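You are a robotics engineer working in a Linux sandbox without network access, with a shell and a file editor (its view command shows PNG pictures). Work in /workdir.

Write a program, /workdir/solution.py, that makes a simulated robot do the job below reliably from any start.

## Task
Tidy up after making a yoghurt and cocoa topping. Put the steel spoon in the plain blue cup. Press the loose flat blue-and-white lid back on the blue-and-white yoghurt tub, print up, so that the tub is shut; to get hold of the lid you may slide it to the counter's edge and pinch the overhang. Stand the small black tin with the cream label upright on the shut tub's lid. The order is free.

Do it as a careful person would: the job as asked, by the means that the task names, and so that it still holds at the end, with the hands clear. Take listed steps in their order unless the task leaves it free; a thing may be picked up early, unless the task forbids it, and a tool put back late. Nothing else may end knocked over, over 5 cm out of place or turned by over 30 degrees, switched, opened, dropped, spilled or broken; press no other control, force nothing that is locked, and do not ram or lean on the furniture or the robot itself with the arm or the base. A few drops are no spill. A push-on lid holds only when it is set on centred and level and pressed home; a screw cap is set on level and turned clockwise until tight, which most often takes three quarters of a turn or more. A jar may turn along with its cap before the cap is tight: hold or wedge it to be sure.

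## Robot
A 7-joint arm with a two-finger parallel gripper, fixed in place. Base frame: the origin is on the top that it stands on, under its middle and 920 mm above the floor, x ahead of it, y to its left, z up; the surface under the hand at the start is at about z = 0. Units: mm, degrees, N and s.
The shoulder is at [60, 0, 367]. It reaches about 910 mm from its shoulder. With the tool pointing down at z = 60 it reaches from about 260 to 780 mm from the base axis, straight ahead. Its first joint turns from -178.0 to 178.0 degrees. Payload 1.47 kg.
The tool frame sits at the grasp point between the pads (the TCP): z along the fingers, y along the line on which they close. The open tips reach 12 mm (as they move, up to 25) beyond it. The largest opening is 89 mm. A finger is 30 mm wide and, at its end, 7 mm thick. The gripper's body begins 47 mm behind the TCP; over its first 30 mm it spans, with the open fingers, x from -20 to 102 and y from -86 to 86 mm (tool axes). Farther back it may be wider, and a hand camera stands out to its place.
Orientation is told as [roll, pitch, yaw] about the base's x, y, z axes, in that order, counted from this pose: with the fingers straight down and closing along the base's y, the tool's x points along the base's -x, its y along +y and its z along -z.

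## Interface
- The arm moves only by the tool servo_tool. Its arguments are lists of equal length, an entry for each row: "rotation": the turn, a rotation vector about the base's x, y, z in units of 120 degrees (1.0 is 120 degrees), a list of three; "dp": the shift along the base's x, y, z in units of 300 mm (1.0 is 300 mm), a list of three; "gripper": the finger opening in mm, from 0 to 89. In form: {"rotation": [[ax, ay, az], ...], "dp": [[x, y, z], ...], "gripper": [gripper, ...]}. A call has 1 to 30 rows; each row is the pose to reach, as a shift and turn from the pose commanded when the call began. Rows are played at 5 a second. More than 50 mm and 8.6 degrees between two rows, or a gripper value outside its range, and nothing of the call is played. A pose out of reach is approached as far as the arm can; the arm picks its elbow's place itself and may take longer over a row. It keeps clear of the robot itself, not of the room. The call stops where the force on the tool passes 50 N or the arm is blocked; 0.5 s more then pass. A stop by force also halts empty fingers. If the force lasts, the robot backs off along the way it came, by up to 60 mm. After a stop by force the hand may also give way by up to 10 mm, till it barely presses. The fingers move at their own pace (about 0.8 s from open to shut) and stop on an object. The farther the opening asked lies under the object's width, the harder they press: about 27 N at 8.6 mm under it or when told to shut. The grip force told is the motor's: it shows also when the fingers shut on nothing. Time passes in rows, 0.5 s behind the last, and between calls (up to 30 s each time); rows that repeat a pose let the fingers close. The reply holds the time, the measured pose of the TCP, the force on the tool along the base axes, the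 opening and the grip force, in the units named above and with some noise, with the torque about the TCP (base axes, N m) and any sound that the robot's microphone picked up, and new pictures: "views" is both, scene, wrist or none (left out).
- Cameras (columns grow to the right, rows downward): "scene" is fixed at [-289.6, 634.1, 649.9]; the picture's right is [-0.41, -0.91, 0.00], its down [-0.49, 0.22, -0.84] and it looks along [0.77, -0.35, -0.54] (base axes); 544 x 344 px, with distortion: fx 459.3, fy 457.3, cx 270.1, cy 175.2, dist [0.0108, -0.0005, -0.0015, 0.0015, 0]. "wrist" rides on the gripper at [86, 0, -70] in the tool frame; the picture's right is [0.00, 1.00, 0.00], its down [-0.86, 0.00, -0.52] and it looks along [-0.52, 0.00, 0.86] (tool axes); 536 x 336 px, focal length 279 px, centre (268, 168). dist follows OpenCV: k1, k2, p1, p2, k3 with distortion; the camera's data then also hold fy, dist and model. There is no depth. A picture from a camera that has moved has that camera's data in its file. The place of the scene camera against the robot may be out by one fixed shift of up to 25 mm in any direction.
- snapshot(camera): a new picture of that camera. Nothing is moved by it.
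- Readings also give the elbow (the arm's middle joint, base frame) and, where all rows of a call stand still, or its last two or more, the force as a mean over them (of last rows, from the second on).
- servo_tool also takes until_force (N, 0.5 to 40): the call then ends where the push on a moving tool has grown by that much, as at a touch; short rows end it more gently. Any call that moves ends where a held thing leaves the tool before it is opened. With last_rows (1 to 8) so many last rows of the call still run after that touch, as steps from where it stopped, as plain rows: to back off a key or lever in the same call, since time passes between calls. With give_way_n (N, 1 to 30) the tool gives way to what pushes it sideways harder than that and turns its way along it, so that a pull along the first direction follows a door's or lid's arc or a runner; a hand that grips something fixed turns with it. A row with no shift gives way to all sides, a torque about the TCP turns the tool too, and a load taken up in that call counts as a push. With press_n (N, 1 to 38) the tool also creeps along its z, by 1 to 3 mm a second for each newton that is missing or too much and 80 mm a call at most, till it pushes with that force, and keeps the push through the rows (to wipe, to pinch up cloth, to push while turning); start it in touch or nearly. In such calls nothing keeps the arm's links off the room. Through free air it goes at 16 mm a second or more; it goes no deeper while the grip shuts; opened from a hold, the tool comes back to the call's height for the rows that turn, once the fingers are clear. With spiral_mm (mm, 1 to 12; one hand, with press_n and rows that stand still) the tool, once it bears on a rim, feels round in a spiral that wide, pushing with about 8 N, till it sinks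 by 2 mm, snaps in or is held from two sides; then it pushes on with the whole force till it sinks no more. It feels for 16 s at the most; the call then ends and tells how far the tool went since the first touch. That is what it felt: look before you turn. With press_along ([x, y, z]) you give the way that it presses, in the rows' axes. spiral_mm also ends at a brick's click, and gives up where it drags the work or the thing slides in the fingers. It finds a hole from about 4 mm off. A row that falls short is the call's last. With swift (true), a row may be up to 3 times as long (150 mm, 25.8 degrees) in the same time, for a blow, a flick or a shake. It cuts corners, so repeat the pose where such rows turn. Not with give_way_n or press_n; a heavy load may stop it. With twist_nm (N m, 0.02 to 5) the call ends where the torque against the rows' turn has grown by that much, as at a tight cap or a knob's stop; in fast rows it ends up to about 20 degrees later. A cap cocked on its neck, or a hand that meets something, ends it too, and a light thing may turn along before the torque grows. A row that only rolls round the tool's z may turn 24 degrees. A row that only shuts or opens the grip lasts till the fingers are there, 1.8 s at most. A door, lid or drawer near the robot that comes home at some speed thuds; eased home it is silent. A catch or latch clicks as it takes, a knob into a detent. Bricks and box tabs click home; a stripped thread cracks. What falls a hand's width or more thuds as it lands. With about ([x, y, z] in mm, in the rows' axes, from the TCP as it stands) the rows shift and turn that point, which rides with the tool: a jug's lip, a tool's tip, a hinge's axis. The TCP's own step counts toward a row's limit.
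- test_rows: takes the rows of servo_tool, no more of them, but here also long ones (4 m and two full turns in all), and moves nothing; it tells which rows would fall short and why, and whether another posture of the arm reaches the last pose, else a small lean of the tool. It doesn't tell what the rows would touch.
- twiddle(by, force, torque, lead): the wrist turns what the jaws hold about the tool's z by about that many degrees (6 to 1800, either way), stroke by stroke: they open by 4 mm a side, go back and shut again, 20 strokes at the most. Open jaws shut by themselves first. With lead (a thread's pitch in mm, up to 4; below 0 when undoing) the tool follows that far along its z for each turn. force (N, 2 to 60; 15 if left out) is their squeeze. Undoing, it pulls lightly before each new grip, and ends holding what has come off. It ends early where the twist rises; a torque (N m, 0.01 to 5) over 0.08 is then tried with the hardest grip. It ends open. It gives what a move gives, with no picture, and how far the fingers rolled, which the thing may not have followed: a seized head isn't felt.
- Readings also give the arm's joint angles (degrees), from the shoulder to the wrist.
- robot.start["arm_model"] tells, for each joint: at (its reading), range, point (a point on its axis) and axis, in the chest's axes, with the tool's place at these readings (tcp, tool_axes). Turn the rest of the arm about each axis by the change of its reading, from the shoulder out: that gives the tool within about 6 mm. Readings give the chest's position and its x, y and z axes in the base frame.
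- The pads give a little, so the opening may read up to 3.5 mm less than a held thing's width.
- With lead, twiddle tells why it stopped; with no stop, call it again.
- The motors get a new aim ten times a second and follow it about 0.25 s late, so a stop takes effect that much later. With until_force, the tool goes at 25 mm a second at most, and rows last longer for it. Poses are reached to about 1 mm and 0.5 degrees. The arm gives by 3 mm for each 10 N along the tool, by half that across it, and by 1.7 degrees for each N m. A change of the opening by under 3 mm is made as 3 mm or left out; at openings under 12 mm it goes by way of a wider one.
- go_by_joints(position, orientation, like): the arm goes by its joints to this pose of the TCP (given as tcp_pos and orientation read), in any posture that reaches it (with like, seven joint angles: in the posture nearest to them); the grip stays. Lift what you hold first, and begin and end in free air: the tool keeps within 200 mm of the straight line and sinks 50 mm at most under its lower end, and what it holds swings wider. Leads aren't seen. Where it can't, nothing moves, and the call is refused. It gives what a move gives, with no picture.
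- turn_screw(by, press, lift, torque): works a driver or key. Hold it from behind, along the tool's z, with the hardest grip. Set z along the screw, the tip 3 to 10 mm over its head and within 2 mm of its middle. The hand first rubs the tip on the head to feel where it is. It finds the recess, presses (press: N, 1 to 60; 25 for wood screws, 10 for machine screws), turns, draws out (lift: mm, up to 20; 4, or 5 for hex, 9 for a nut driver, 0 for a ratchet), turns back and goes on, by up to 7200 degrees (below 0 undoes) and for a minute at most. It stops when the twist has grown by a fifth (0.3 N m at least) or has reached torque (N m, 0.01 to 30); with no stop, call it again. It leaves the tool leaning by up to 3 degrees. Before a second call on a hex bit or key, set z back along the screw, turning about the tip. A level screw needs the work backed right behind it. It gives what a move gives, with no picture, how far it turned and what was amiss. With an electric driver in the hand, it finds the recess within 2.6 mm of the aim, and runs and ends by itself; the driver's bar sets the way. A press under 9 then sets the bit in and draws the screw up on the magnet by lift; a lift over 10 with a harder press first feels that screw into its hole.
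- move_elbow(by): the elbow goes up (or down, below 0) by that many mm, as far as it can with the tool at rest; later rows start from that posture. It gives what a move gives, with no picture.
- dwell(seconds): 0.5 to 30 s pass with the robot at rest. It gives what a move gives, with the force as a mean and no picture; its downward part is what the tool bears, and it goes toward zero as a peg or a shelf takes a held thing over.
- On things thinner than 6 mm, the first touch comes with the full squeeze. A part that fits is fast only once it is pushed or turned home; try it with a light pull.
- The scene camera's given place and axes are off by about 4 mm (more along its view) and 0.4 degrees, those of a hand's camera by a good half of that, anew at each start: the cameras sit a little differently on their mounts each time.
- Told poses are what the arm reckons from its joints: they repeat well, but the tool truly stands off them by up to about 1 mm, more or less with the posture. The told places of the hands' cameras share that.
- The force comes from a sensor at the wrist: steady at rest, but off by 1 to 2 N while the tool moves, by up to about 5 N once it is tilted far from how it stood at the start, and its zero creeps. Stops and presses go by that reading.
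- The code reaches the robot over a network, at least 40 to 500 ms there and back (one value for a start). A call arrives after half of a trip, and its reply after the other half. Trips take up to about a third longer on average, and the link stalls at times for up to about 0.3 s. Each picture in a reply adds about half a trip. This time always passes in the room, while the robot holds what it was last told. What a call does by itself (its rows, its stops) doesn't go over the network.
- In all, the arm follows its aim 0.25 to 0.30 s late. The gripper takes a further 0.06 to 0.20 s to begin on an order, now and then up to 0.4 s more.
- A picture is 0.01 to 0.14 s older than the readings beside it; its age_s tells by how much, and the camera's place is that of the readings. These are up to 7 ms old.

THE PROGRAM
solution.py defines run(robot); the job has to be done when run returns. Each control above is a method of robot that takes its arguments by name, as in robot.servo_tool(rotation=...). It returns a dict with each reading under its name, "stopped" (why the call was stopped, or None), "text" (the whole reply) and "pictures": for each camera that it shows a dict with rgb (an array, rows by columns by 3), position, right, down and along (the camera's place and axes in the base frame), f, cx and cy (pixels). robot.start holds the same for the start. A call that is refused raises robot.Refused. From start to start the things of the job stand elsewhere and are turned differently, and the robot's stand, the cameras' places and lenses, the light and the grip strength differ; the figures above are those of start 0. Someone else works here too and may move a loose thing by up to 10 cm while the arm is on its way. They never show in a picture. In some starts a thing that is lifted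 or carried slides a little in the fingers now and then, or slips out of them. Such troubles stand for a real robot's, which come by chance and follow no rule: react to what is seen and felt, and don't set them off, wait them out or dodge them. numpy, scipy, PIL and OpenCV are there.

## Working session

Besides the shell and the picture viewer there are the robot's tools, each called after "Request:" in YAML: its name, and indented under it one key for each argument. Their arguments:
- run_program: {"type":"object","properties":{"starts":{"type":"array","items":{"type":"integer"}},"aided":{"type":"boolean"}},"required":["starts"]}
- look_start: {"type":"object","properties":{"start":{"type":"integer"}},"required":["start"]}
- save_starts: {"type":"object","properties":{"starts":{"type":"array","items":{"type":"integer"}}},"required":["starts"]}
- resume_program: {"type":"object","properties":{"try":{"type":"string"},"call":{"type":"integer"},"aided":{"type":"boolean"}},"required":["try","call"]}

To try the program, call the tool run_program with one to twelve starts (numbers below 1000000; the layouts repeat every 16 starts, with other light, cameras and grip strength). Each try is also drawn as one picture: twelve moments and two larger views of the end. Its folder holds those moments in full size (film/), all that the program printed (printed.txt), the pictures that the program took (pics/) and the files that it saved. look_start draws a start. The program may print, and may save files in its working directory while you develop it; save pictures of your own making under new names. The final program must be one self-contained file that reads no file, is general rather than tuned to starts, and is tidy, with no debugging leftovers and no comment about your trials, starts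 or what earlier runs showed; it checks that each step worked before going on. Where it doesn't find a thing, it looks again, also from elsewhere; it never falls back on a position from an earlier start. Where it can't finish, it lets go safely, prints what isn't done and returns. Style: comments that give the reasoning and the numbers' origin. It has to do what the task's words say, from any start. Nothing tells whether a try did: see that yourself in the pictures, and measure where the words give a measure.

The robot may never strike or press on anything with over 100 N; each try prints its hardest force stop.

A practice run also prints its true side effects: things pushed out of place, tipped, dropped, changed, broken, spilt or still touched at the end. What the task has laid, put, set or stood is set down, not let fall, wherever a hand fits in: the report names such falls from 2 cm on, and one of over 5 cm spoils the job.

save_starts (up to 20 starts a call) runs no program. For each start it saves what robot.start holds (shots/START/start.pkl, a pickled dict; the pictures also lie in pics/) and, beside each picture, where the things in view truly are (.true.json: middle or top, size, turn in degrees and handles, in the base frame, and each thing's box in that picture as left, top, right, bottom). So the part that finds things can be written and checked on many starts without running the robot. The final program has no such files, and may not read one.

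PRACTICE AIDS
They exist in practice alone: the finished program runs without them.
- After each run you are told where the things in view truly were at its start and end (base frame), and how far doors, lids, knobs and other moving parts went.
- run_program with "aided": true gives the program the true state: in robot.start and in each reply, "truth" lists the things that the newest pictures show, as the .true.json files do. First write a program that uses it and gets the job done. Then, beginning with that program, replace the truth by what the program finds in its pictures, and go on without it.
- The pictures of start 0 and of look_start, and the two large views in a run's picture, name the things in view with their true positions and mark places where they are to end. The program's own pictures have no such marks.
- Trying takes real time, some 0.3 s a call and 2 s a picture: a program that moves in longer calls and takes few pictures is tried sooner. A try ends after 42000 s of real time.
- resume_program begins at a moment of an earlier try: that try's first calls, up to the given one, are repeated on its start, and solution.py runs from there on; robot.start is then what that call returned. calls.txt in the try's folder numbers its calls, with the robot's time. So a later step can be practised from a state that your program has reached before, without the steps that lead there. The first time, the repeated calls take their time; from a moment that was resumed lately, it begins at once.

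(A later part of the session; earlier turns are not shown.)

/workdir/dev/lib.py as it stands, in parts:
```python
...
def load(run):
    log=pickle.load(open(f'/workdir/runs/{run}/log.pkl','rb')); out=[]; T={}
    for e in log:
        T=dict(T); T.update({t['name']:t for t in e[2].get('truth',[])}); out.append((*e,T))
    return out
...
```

View /tmp/s10002.png

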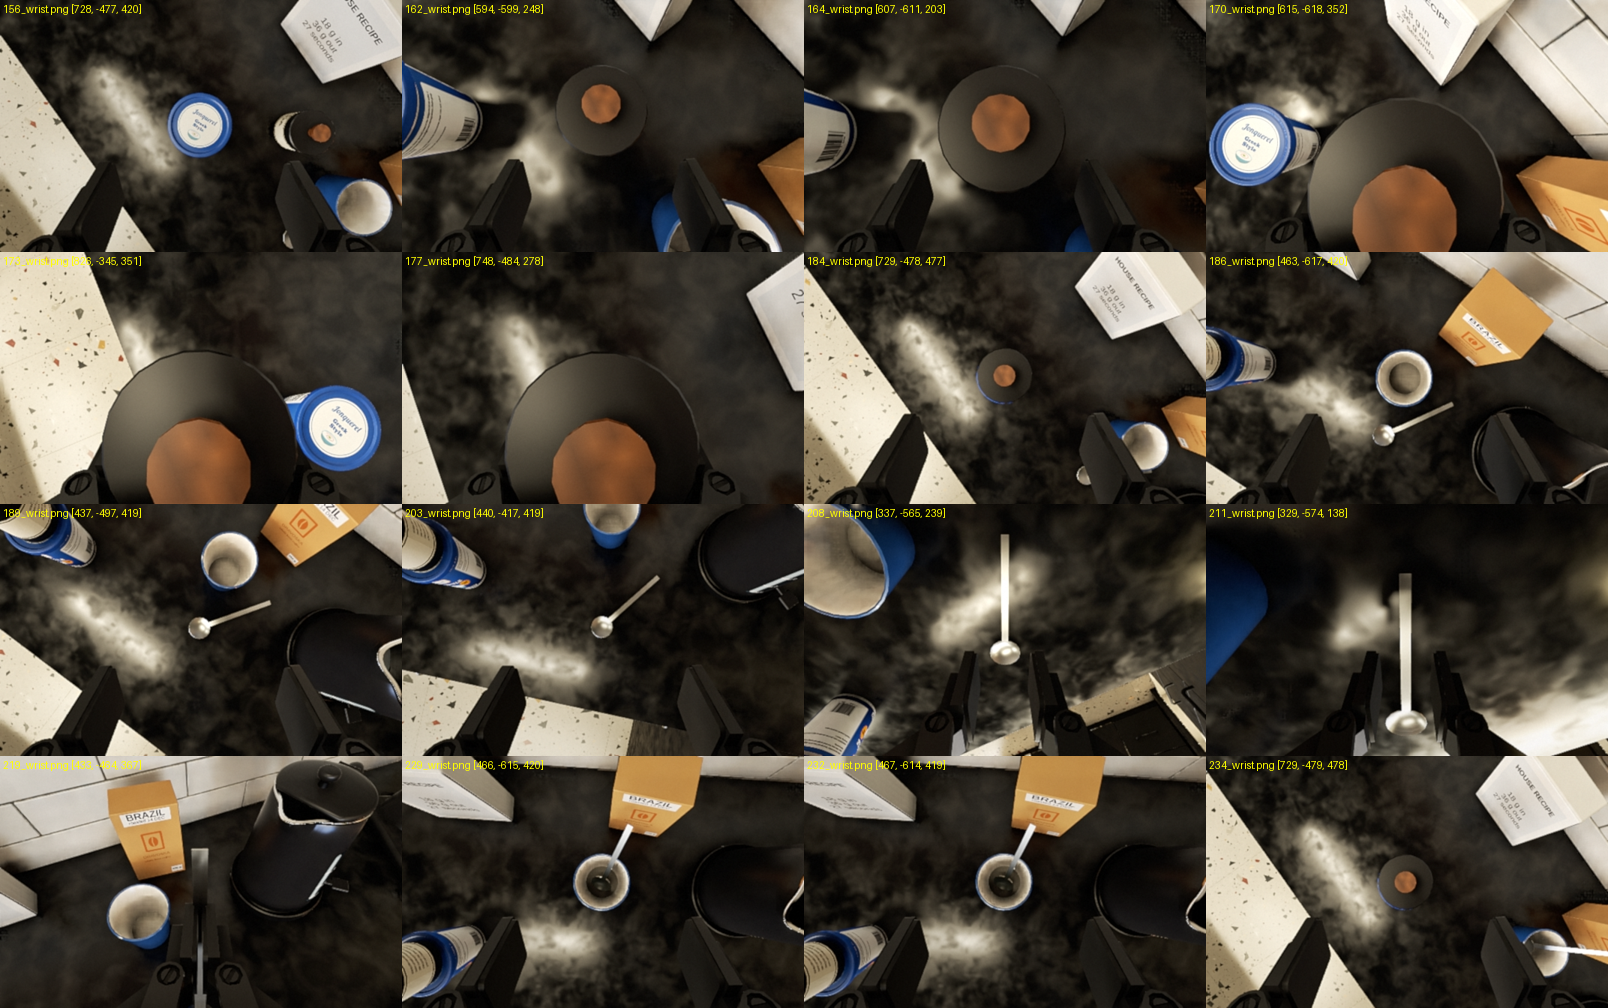

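View /tmp/s12006.png

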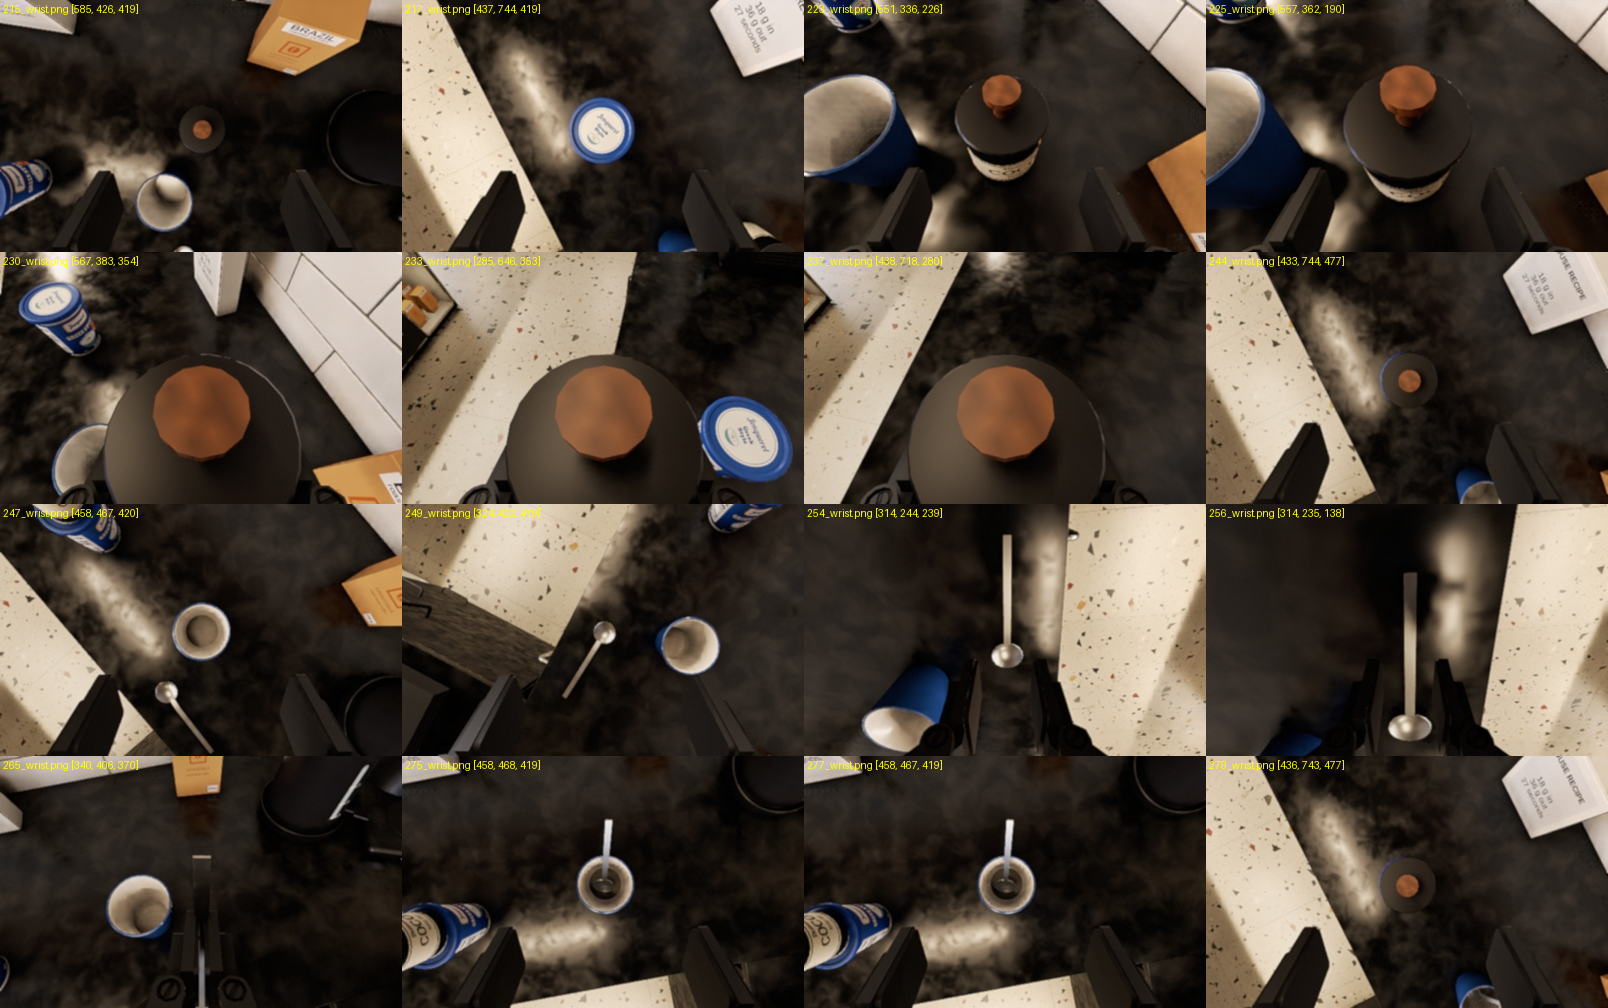

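View /tmp/s14011.png

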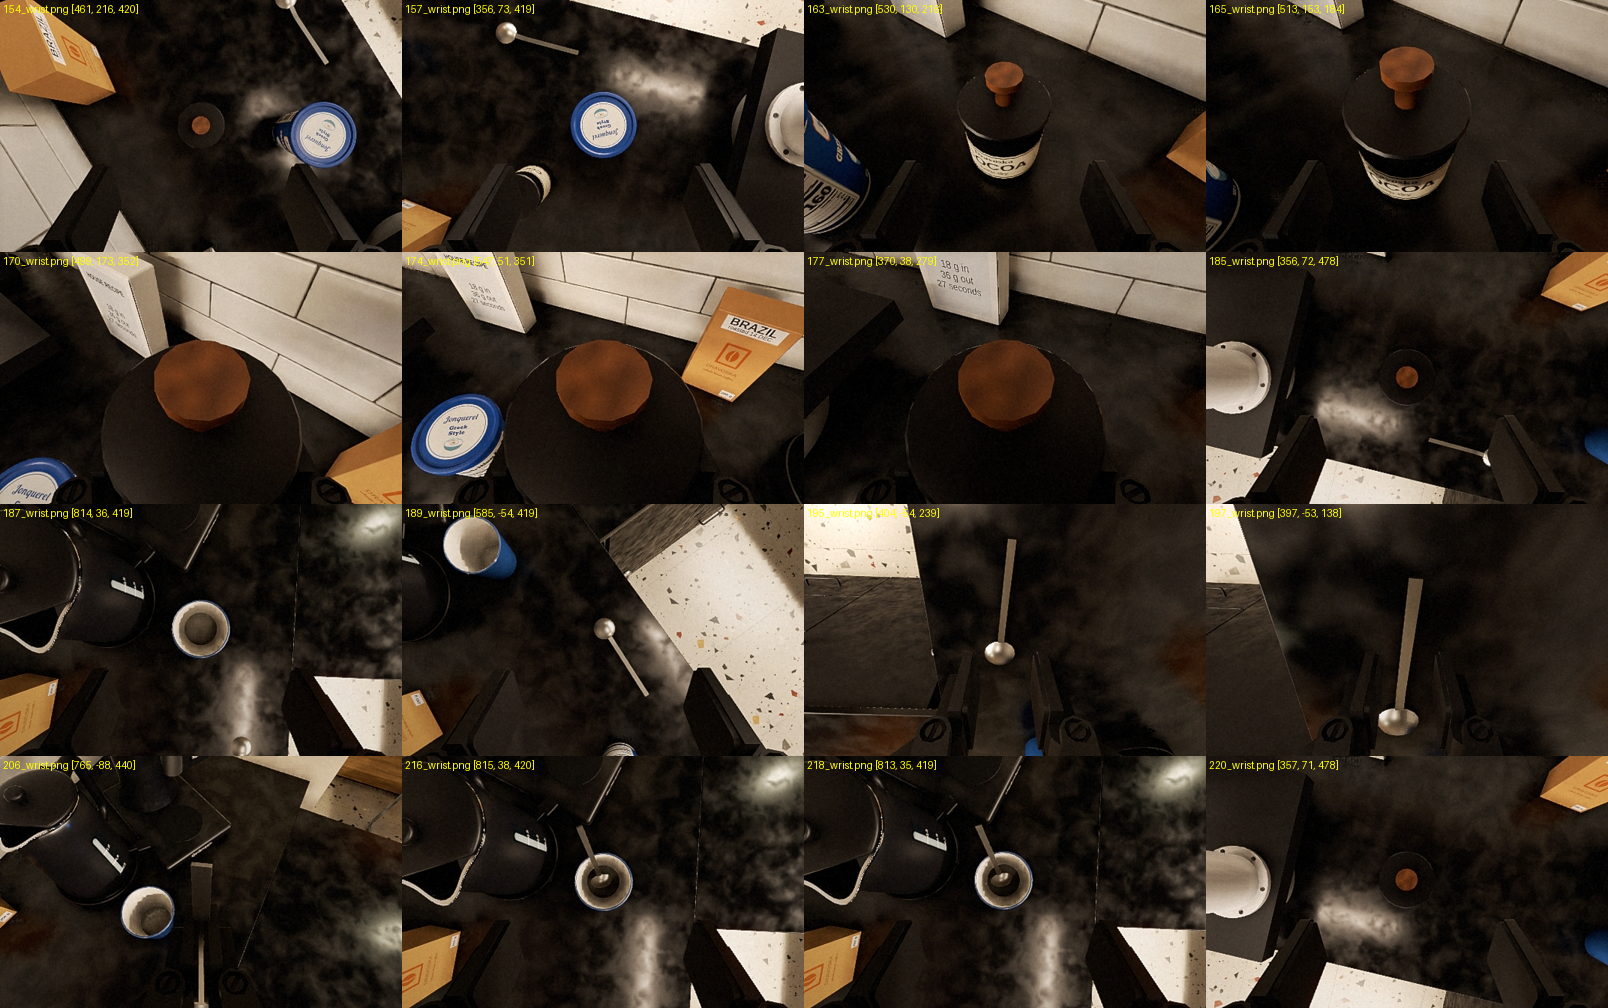

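```bash
cd /workdir; python - <<'E'
from PIL import Image, ImageDraw
import glob, json, os
W,H=322,202
o=Image.new('RGB',(5*W,6*H))
for r,s in enumerate((10002,12006,14011)):
    al=sorted(glob.glob(f'runs/075_start{s}/pics/*.png'))
    fs=al[-25:-15]
    for k,f in enumerate(fs):
        i=Image.open(f).convert('RGB').resize((W,H))
        j=json.load(open(f[:-4]+'.json'))
        d=ImageDraw.Draw(i); d.text((3,3),f'{s} '+os.path.basename(f)+' '+str([round(v) for v in j.get('position',[0,0,0])]),fill=(255,255,0))
        o.paste(i,((k%5)*W,(2*r+k//5)*H))
o.save('/tmp/a.png')
E
grep -n "def spoon_stops" -A32 solution.py; grep -n "def dip_stops" -A26 solution.py; ls runs/075_start10002
```

```text
1095:def spoon_stops(spoon, askew, turn, carry_z):
1096-    """Takes the handle from above, with the camera towards its end: tilting then lowers the bowl.
1097-
1098-    A turn after the lift sends the hand the long way round, where the wrist's range bars the short one.
1099-    """
1100-    R, turned = (leaning(azimuth(spoon.way) + askew + more, 0) for more in (0, turn))
1101-    grip = at(spoon.p + SPOON_GRIP * spoon.way, tip_reach(SPOON_OPENING) + 1)
1102-    approach = [Stop(p, R, SPOON_OPENING, ("spoon", "counter"))
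1103-                for p in (at(grip - 10 * spoon.way, TRAVEL_Z), at(grip - 10 * spoon.way, 170), grip + 42 * UP, grip)]
1104-    return approach + [Stop(at(grip, carry_z), axes, 4.0, ("spoon", "counter"), SPOON_BALLS) for axes in (R, turned)]
1105-
1106-
1107-BOWL_HELD = np.array([-SPOON_GRIP, 0.0, 18.0])      # in the tool frame; it lay on the counter so
1108-SPOON_BALLS = [(*BOWL_HELD, BOWL_R)] + [(x, 0, 22, 7) for x in (-70, -45, -20, 25, 45)]
1109-
1110-
1111-def dip_stops(cup, az, tilt, aside, carry_z):
1112-    """Stops short and aside, where the camera sees the cup past the spoon. Then lowers the bowl to
1113-    the cup's floor, with the handle almost at the rim, where it will lean."""
1114-    R, way = leaning(az, tilt), heading(az)
1115-    down = at(cup - 5 * way, CUP_FLOOR + BOWL_R) - R @ BOWL_HELD
1116-    look = at(down - 130 * way + aside * R[:, 1], carry_z)
1117-    carried = [Stop(p, R, 4.0, ("spoon", "cup"), SPOON_BALLS)
1118-               for p in (look, down + 100 * UP + 5 * way, down + 25 * UP, down)]
1119-    away = down - 45 * R[:, 2]
1120-    return carried + [Stop(p, R, SPOON_OPENING, ("spoon",)) for p in (away, at(away - 30 * way, TRAVEL_Z))]
1121-
1122-
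1123-def routes_for(stops, thing, choices, price=lambda *choice: 0.0):
1124-    return [Route(stops(thing, *choice), price(*choice), choice) for choice in choices]
1125-
1126-
1127-# ----------------------------------------------------------------------------------------- job
1111:def dip_stops(cup, az, tilt, aside, carry_z):
1112-    """Stops short and aside, where the camera sees the cup past the spoon. Then lowers the bowl to
1113-    the cup's floor, with the handle almost at the rim, where it will lean."""
1114-    R, way = leaning(az, tilt), heading(az)
1115-    down = at(cup - 5 * way, CUP_FLOOR + BOWL_R) - R @ BOWL_HELD
1116-    look = at(down - 130 * way + aside * R[:, 1], carry_z)
1117-    carried = [Stop(p, R, 4.0, ("spoon", "cup"), SPOON_BALLS)
1118-               for p in (look, down + 100 * UP + 5 * way, down + 25 * UP, down)]
1119-    away = down - 45 * R[:, 2]
1120-    return carried + [Stop(p, R, SPOON_OPENING, ("spoon",)) for p in (away, at(away - 30 * way, TRAVEL_Z))]
1121-
1122-
1123-def routes_for(stops, thing, choices, price=lambda *choice: 0.0):
1124-    return [Route(stops(thing, *choice), price(*choice), choice) for choice in choices]
1125-
1126-
1127-# ----------------------------------------------------------------------------------------- job
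1128-
1129-SEE = {"lid": see_lid, "tub": see_tub, "cup": see_cup, "tin": see_tin, "spoon": see_spoon}
1130-SURE = 0.64     # about two thirds of a thing's marks must show: a look-alike may share half of them
1131-
1132-
1133-class Job:
1134-    def __init__(self, robot):
1135-        self.robot, self.arm, self.room = robot, Arm(robot), Room()
1136-        self.kinematics = Kinematics(robot.start)
1137-        self.planner = Planner(self.kinematics, self.room)
calls.txt
film
film.png
pics
printed.txt
solution.py
```

View /tmp/a.png

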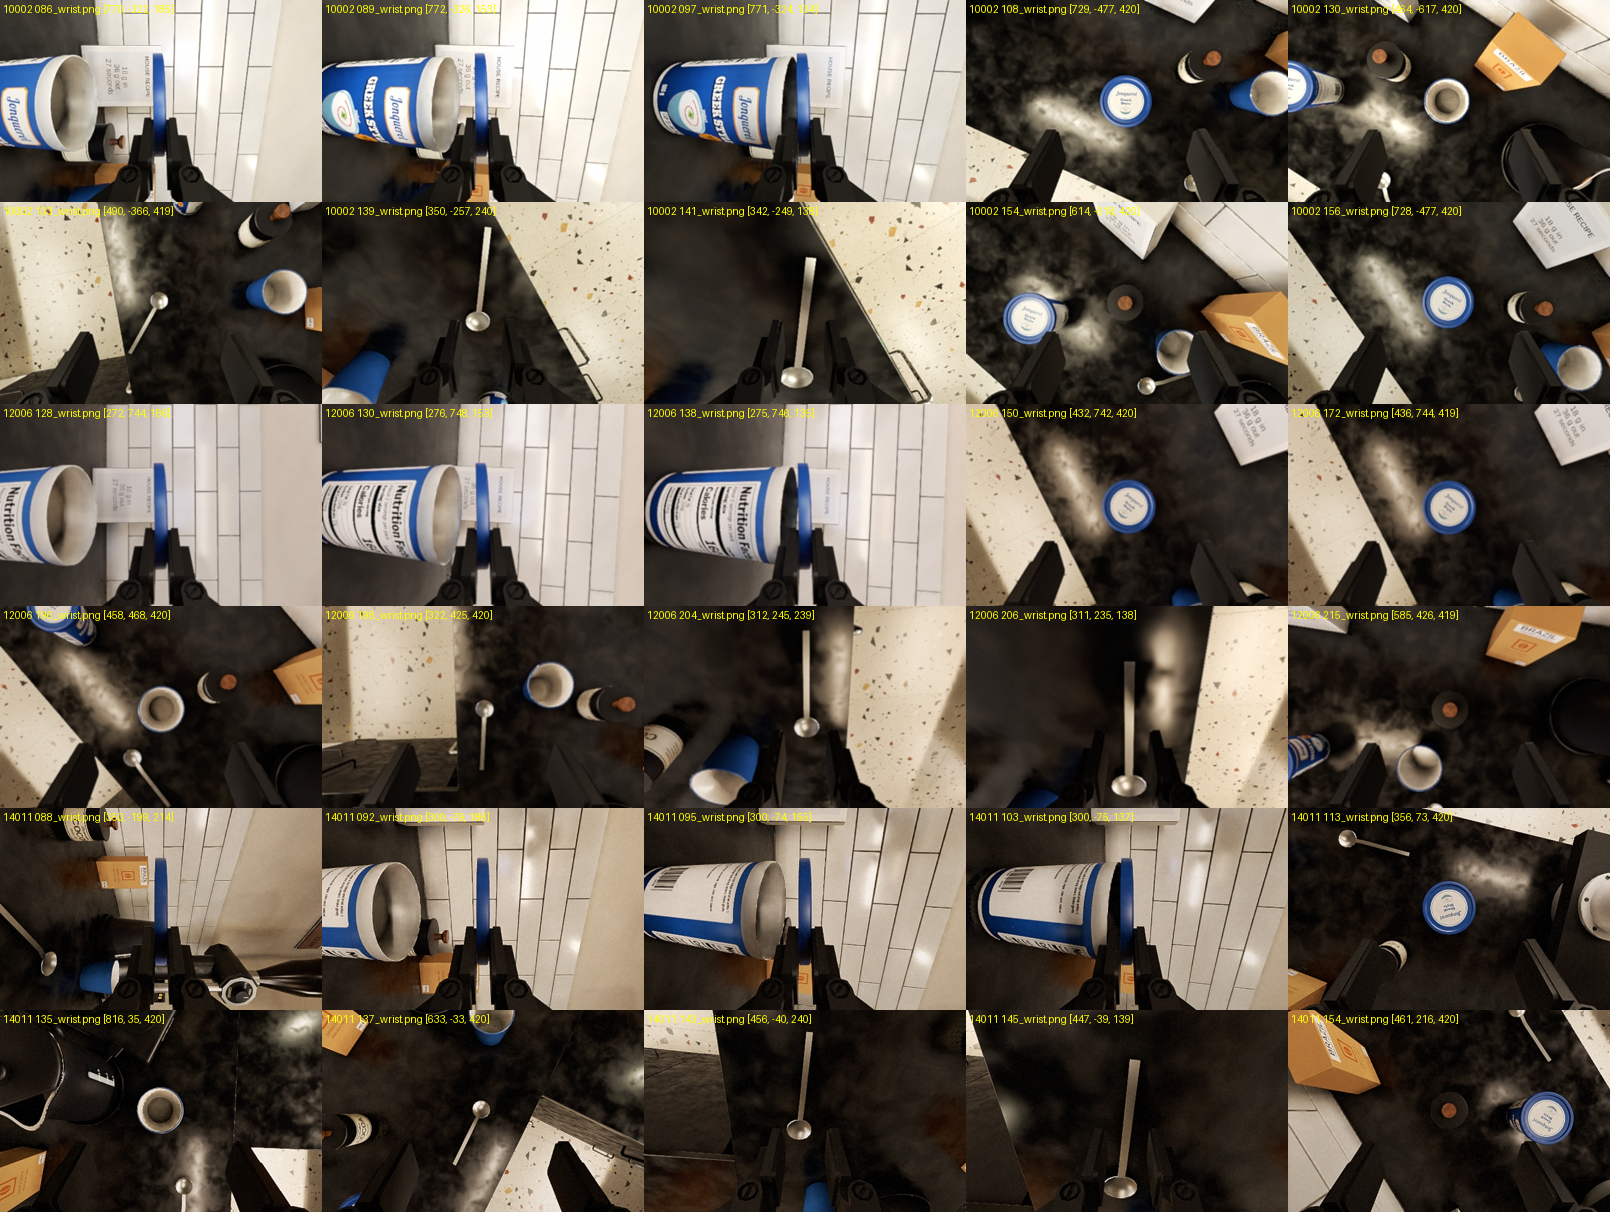

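```bash
cd /workdir; for d in runs/074_* runs/075_*; do echo "$d: $(tr '\n' '|' < $d/printed.txt | cut -c1-170)  same=$(cmp -s $d/solution.py solution.py && echo yes || echo NO)"; done
python - <<'E'
from PIL import Image, ImageDraw
import glob, json, os
W,H=268,168
o=Image.new('RGB',(6*W,6*H))
for r,s in enumerate(('074_start7006','075_start9008','075_start13001')):
    fs=sorted(glob.glob(f'runs/{s}/film/*.png'))
    for k,f in enumerate(fs):
        i=Image.open(f).convert('RGB').resize((W,H))
        ImageDraw.Draw(i).text((3,14),s[9:]+' '+os.path.basename(f),fill=(255,255,0))
        o.paste(i,((k%6)*W,(2*r+k//6)*H))
o.save('/tmp/a.png')
E
python -m py_compile solution.py && grep -nE "open\(|pickle|truth|imwrite|\.save\(" solution.py; wc -l solution.py
```

```text
runs/074_start1000: All is done.|  same=yes
runs/074_start2001: All is done.|  same=yes
runs/074_start3002: All is done.|  same=yes
runs/074_start4003: All is done.|  same=yes
runs/074_start5004: All is done.|  same=yes
runs/074_start6005: All is done.|  same=yes
runs/074_start7006: stow_spoon: the spoon has been moved|All is done.|  same=yes
runs/074_start8007: All is done.|  same=yes
runs/075_start10002: stow_spoon: stopped in row 14: the held thing left the tool; the commanded pose is now the measured one|All is done.|  same=yes
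runs/075_start11012: All is done.|  same=yes
runs/075_start12006: get_bearings: the sightings of the lid disagree|stow_spoon: stopped in row 6: the held thing left the tool; the commanded pose is now the measured one|All is done.|  same=yes
runs/075_start13001: stow_spoon: the spoon is not where it was|All is done.|  same=yes
runs/075_start14011: stow_spoon: stopped in row 13: the held thing left the tool; the commanded pose is now the measured one|All is done.|  same=yes
runs/075_start15005: All is done.|  same=yes
runs/075_start16015: All is done.|  same=yes
runs/075_start9008: stow_spoon: the spoon is not where it was|All is done.|  same=yes
1747 solution.py
```

View /tmp/a.png

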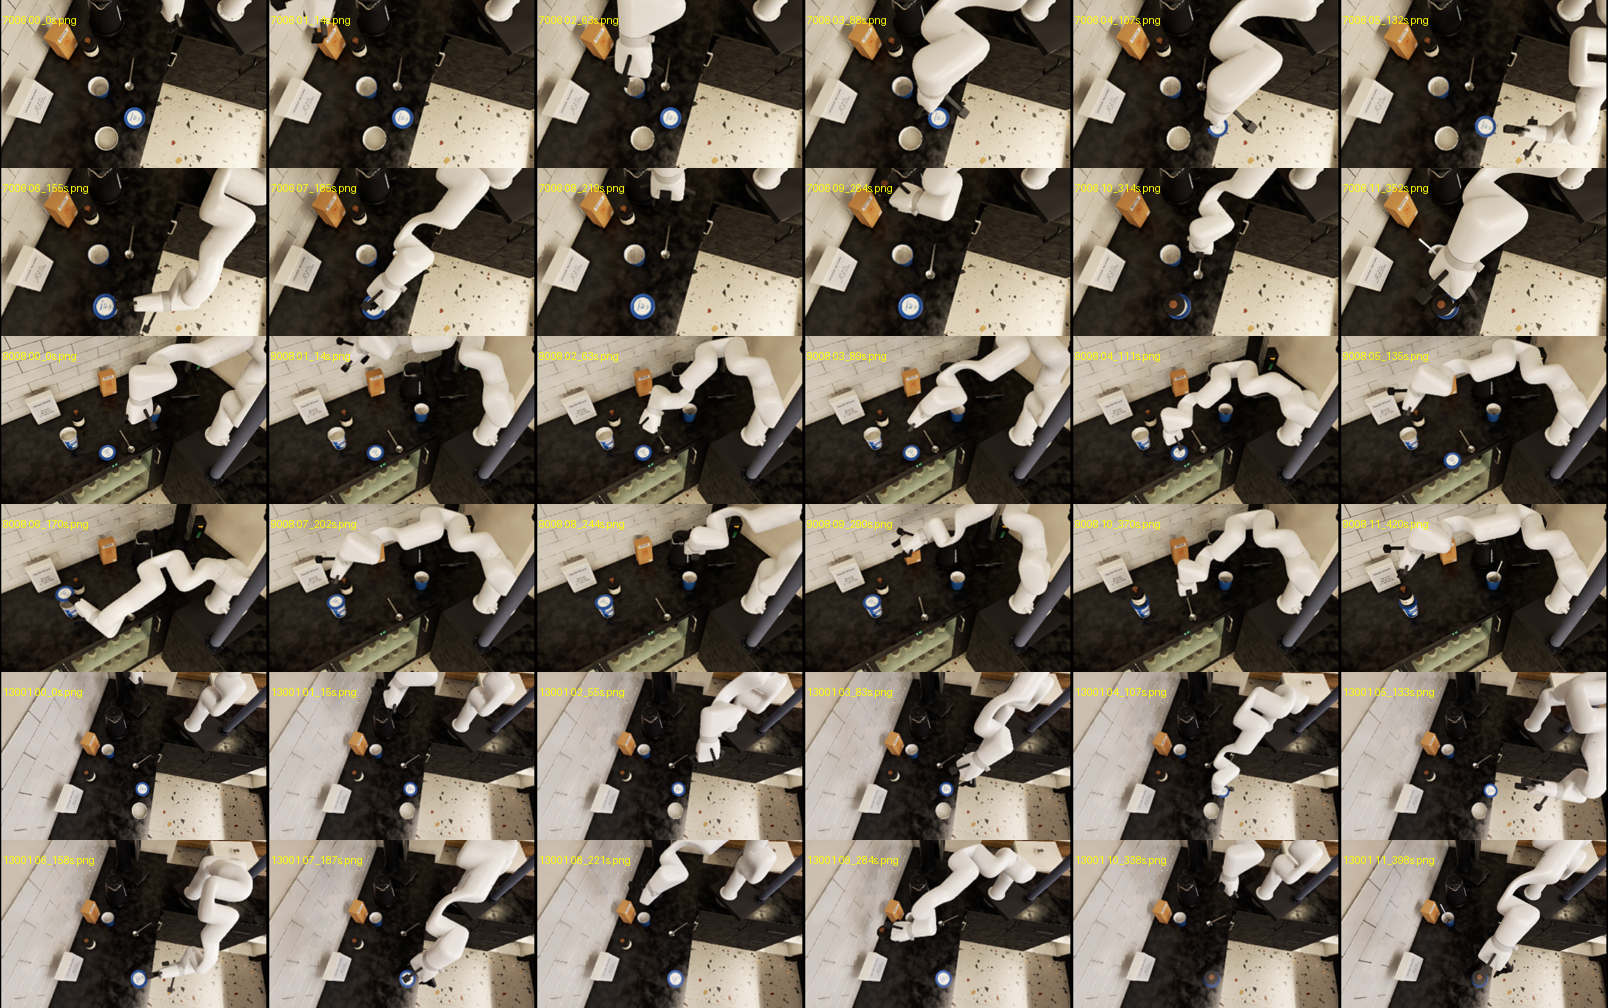

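View /workdir/runs/074_start3002/film.png

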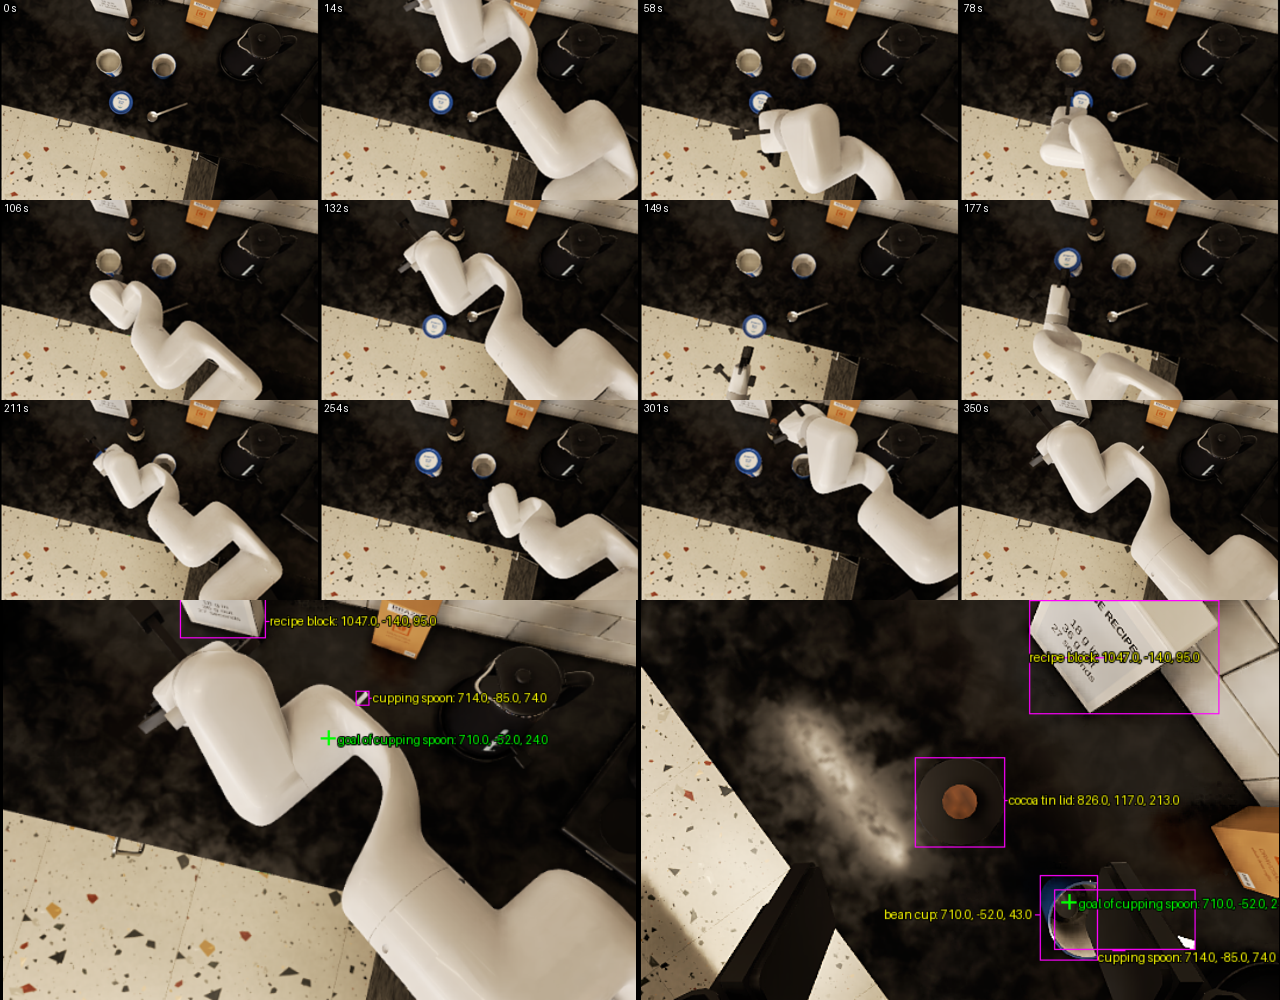

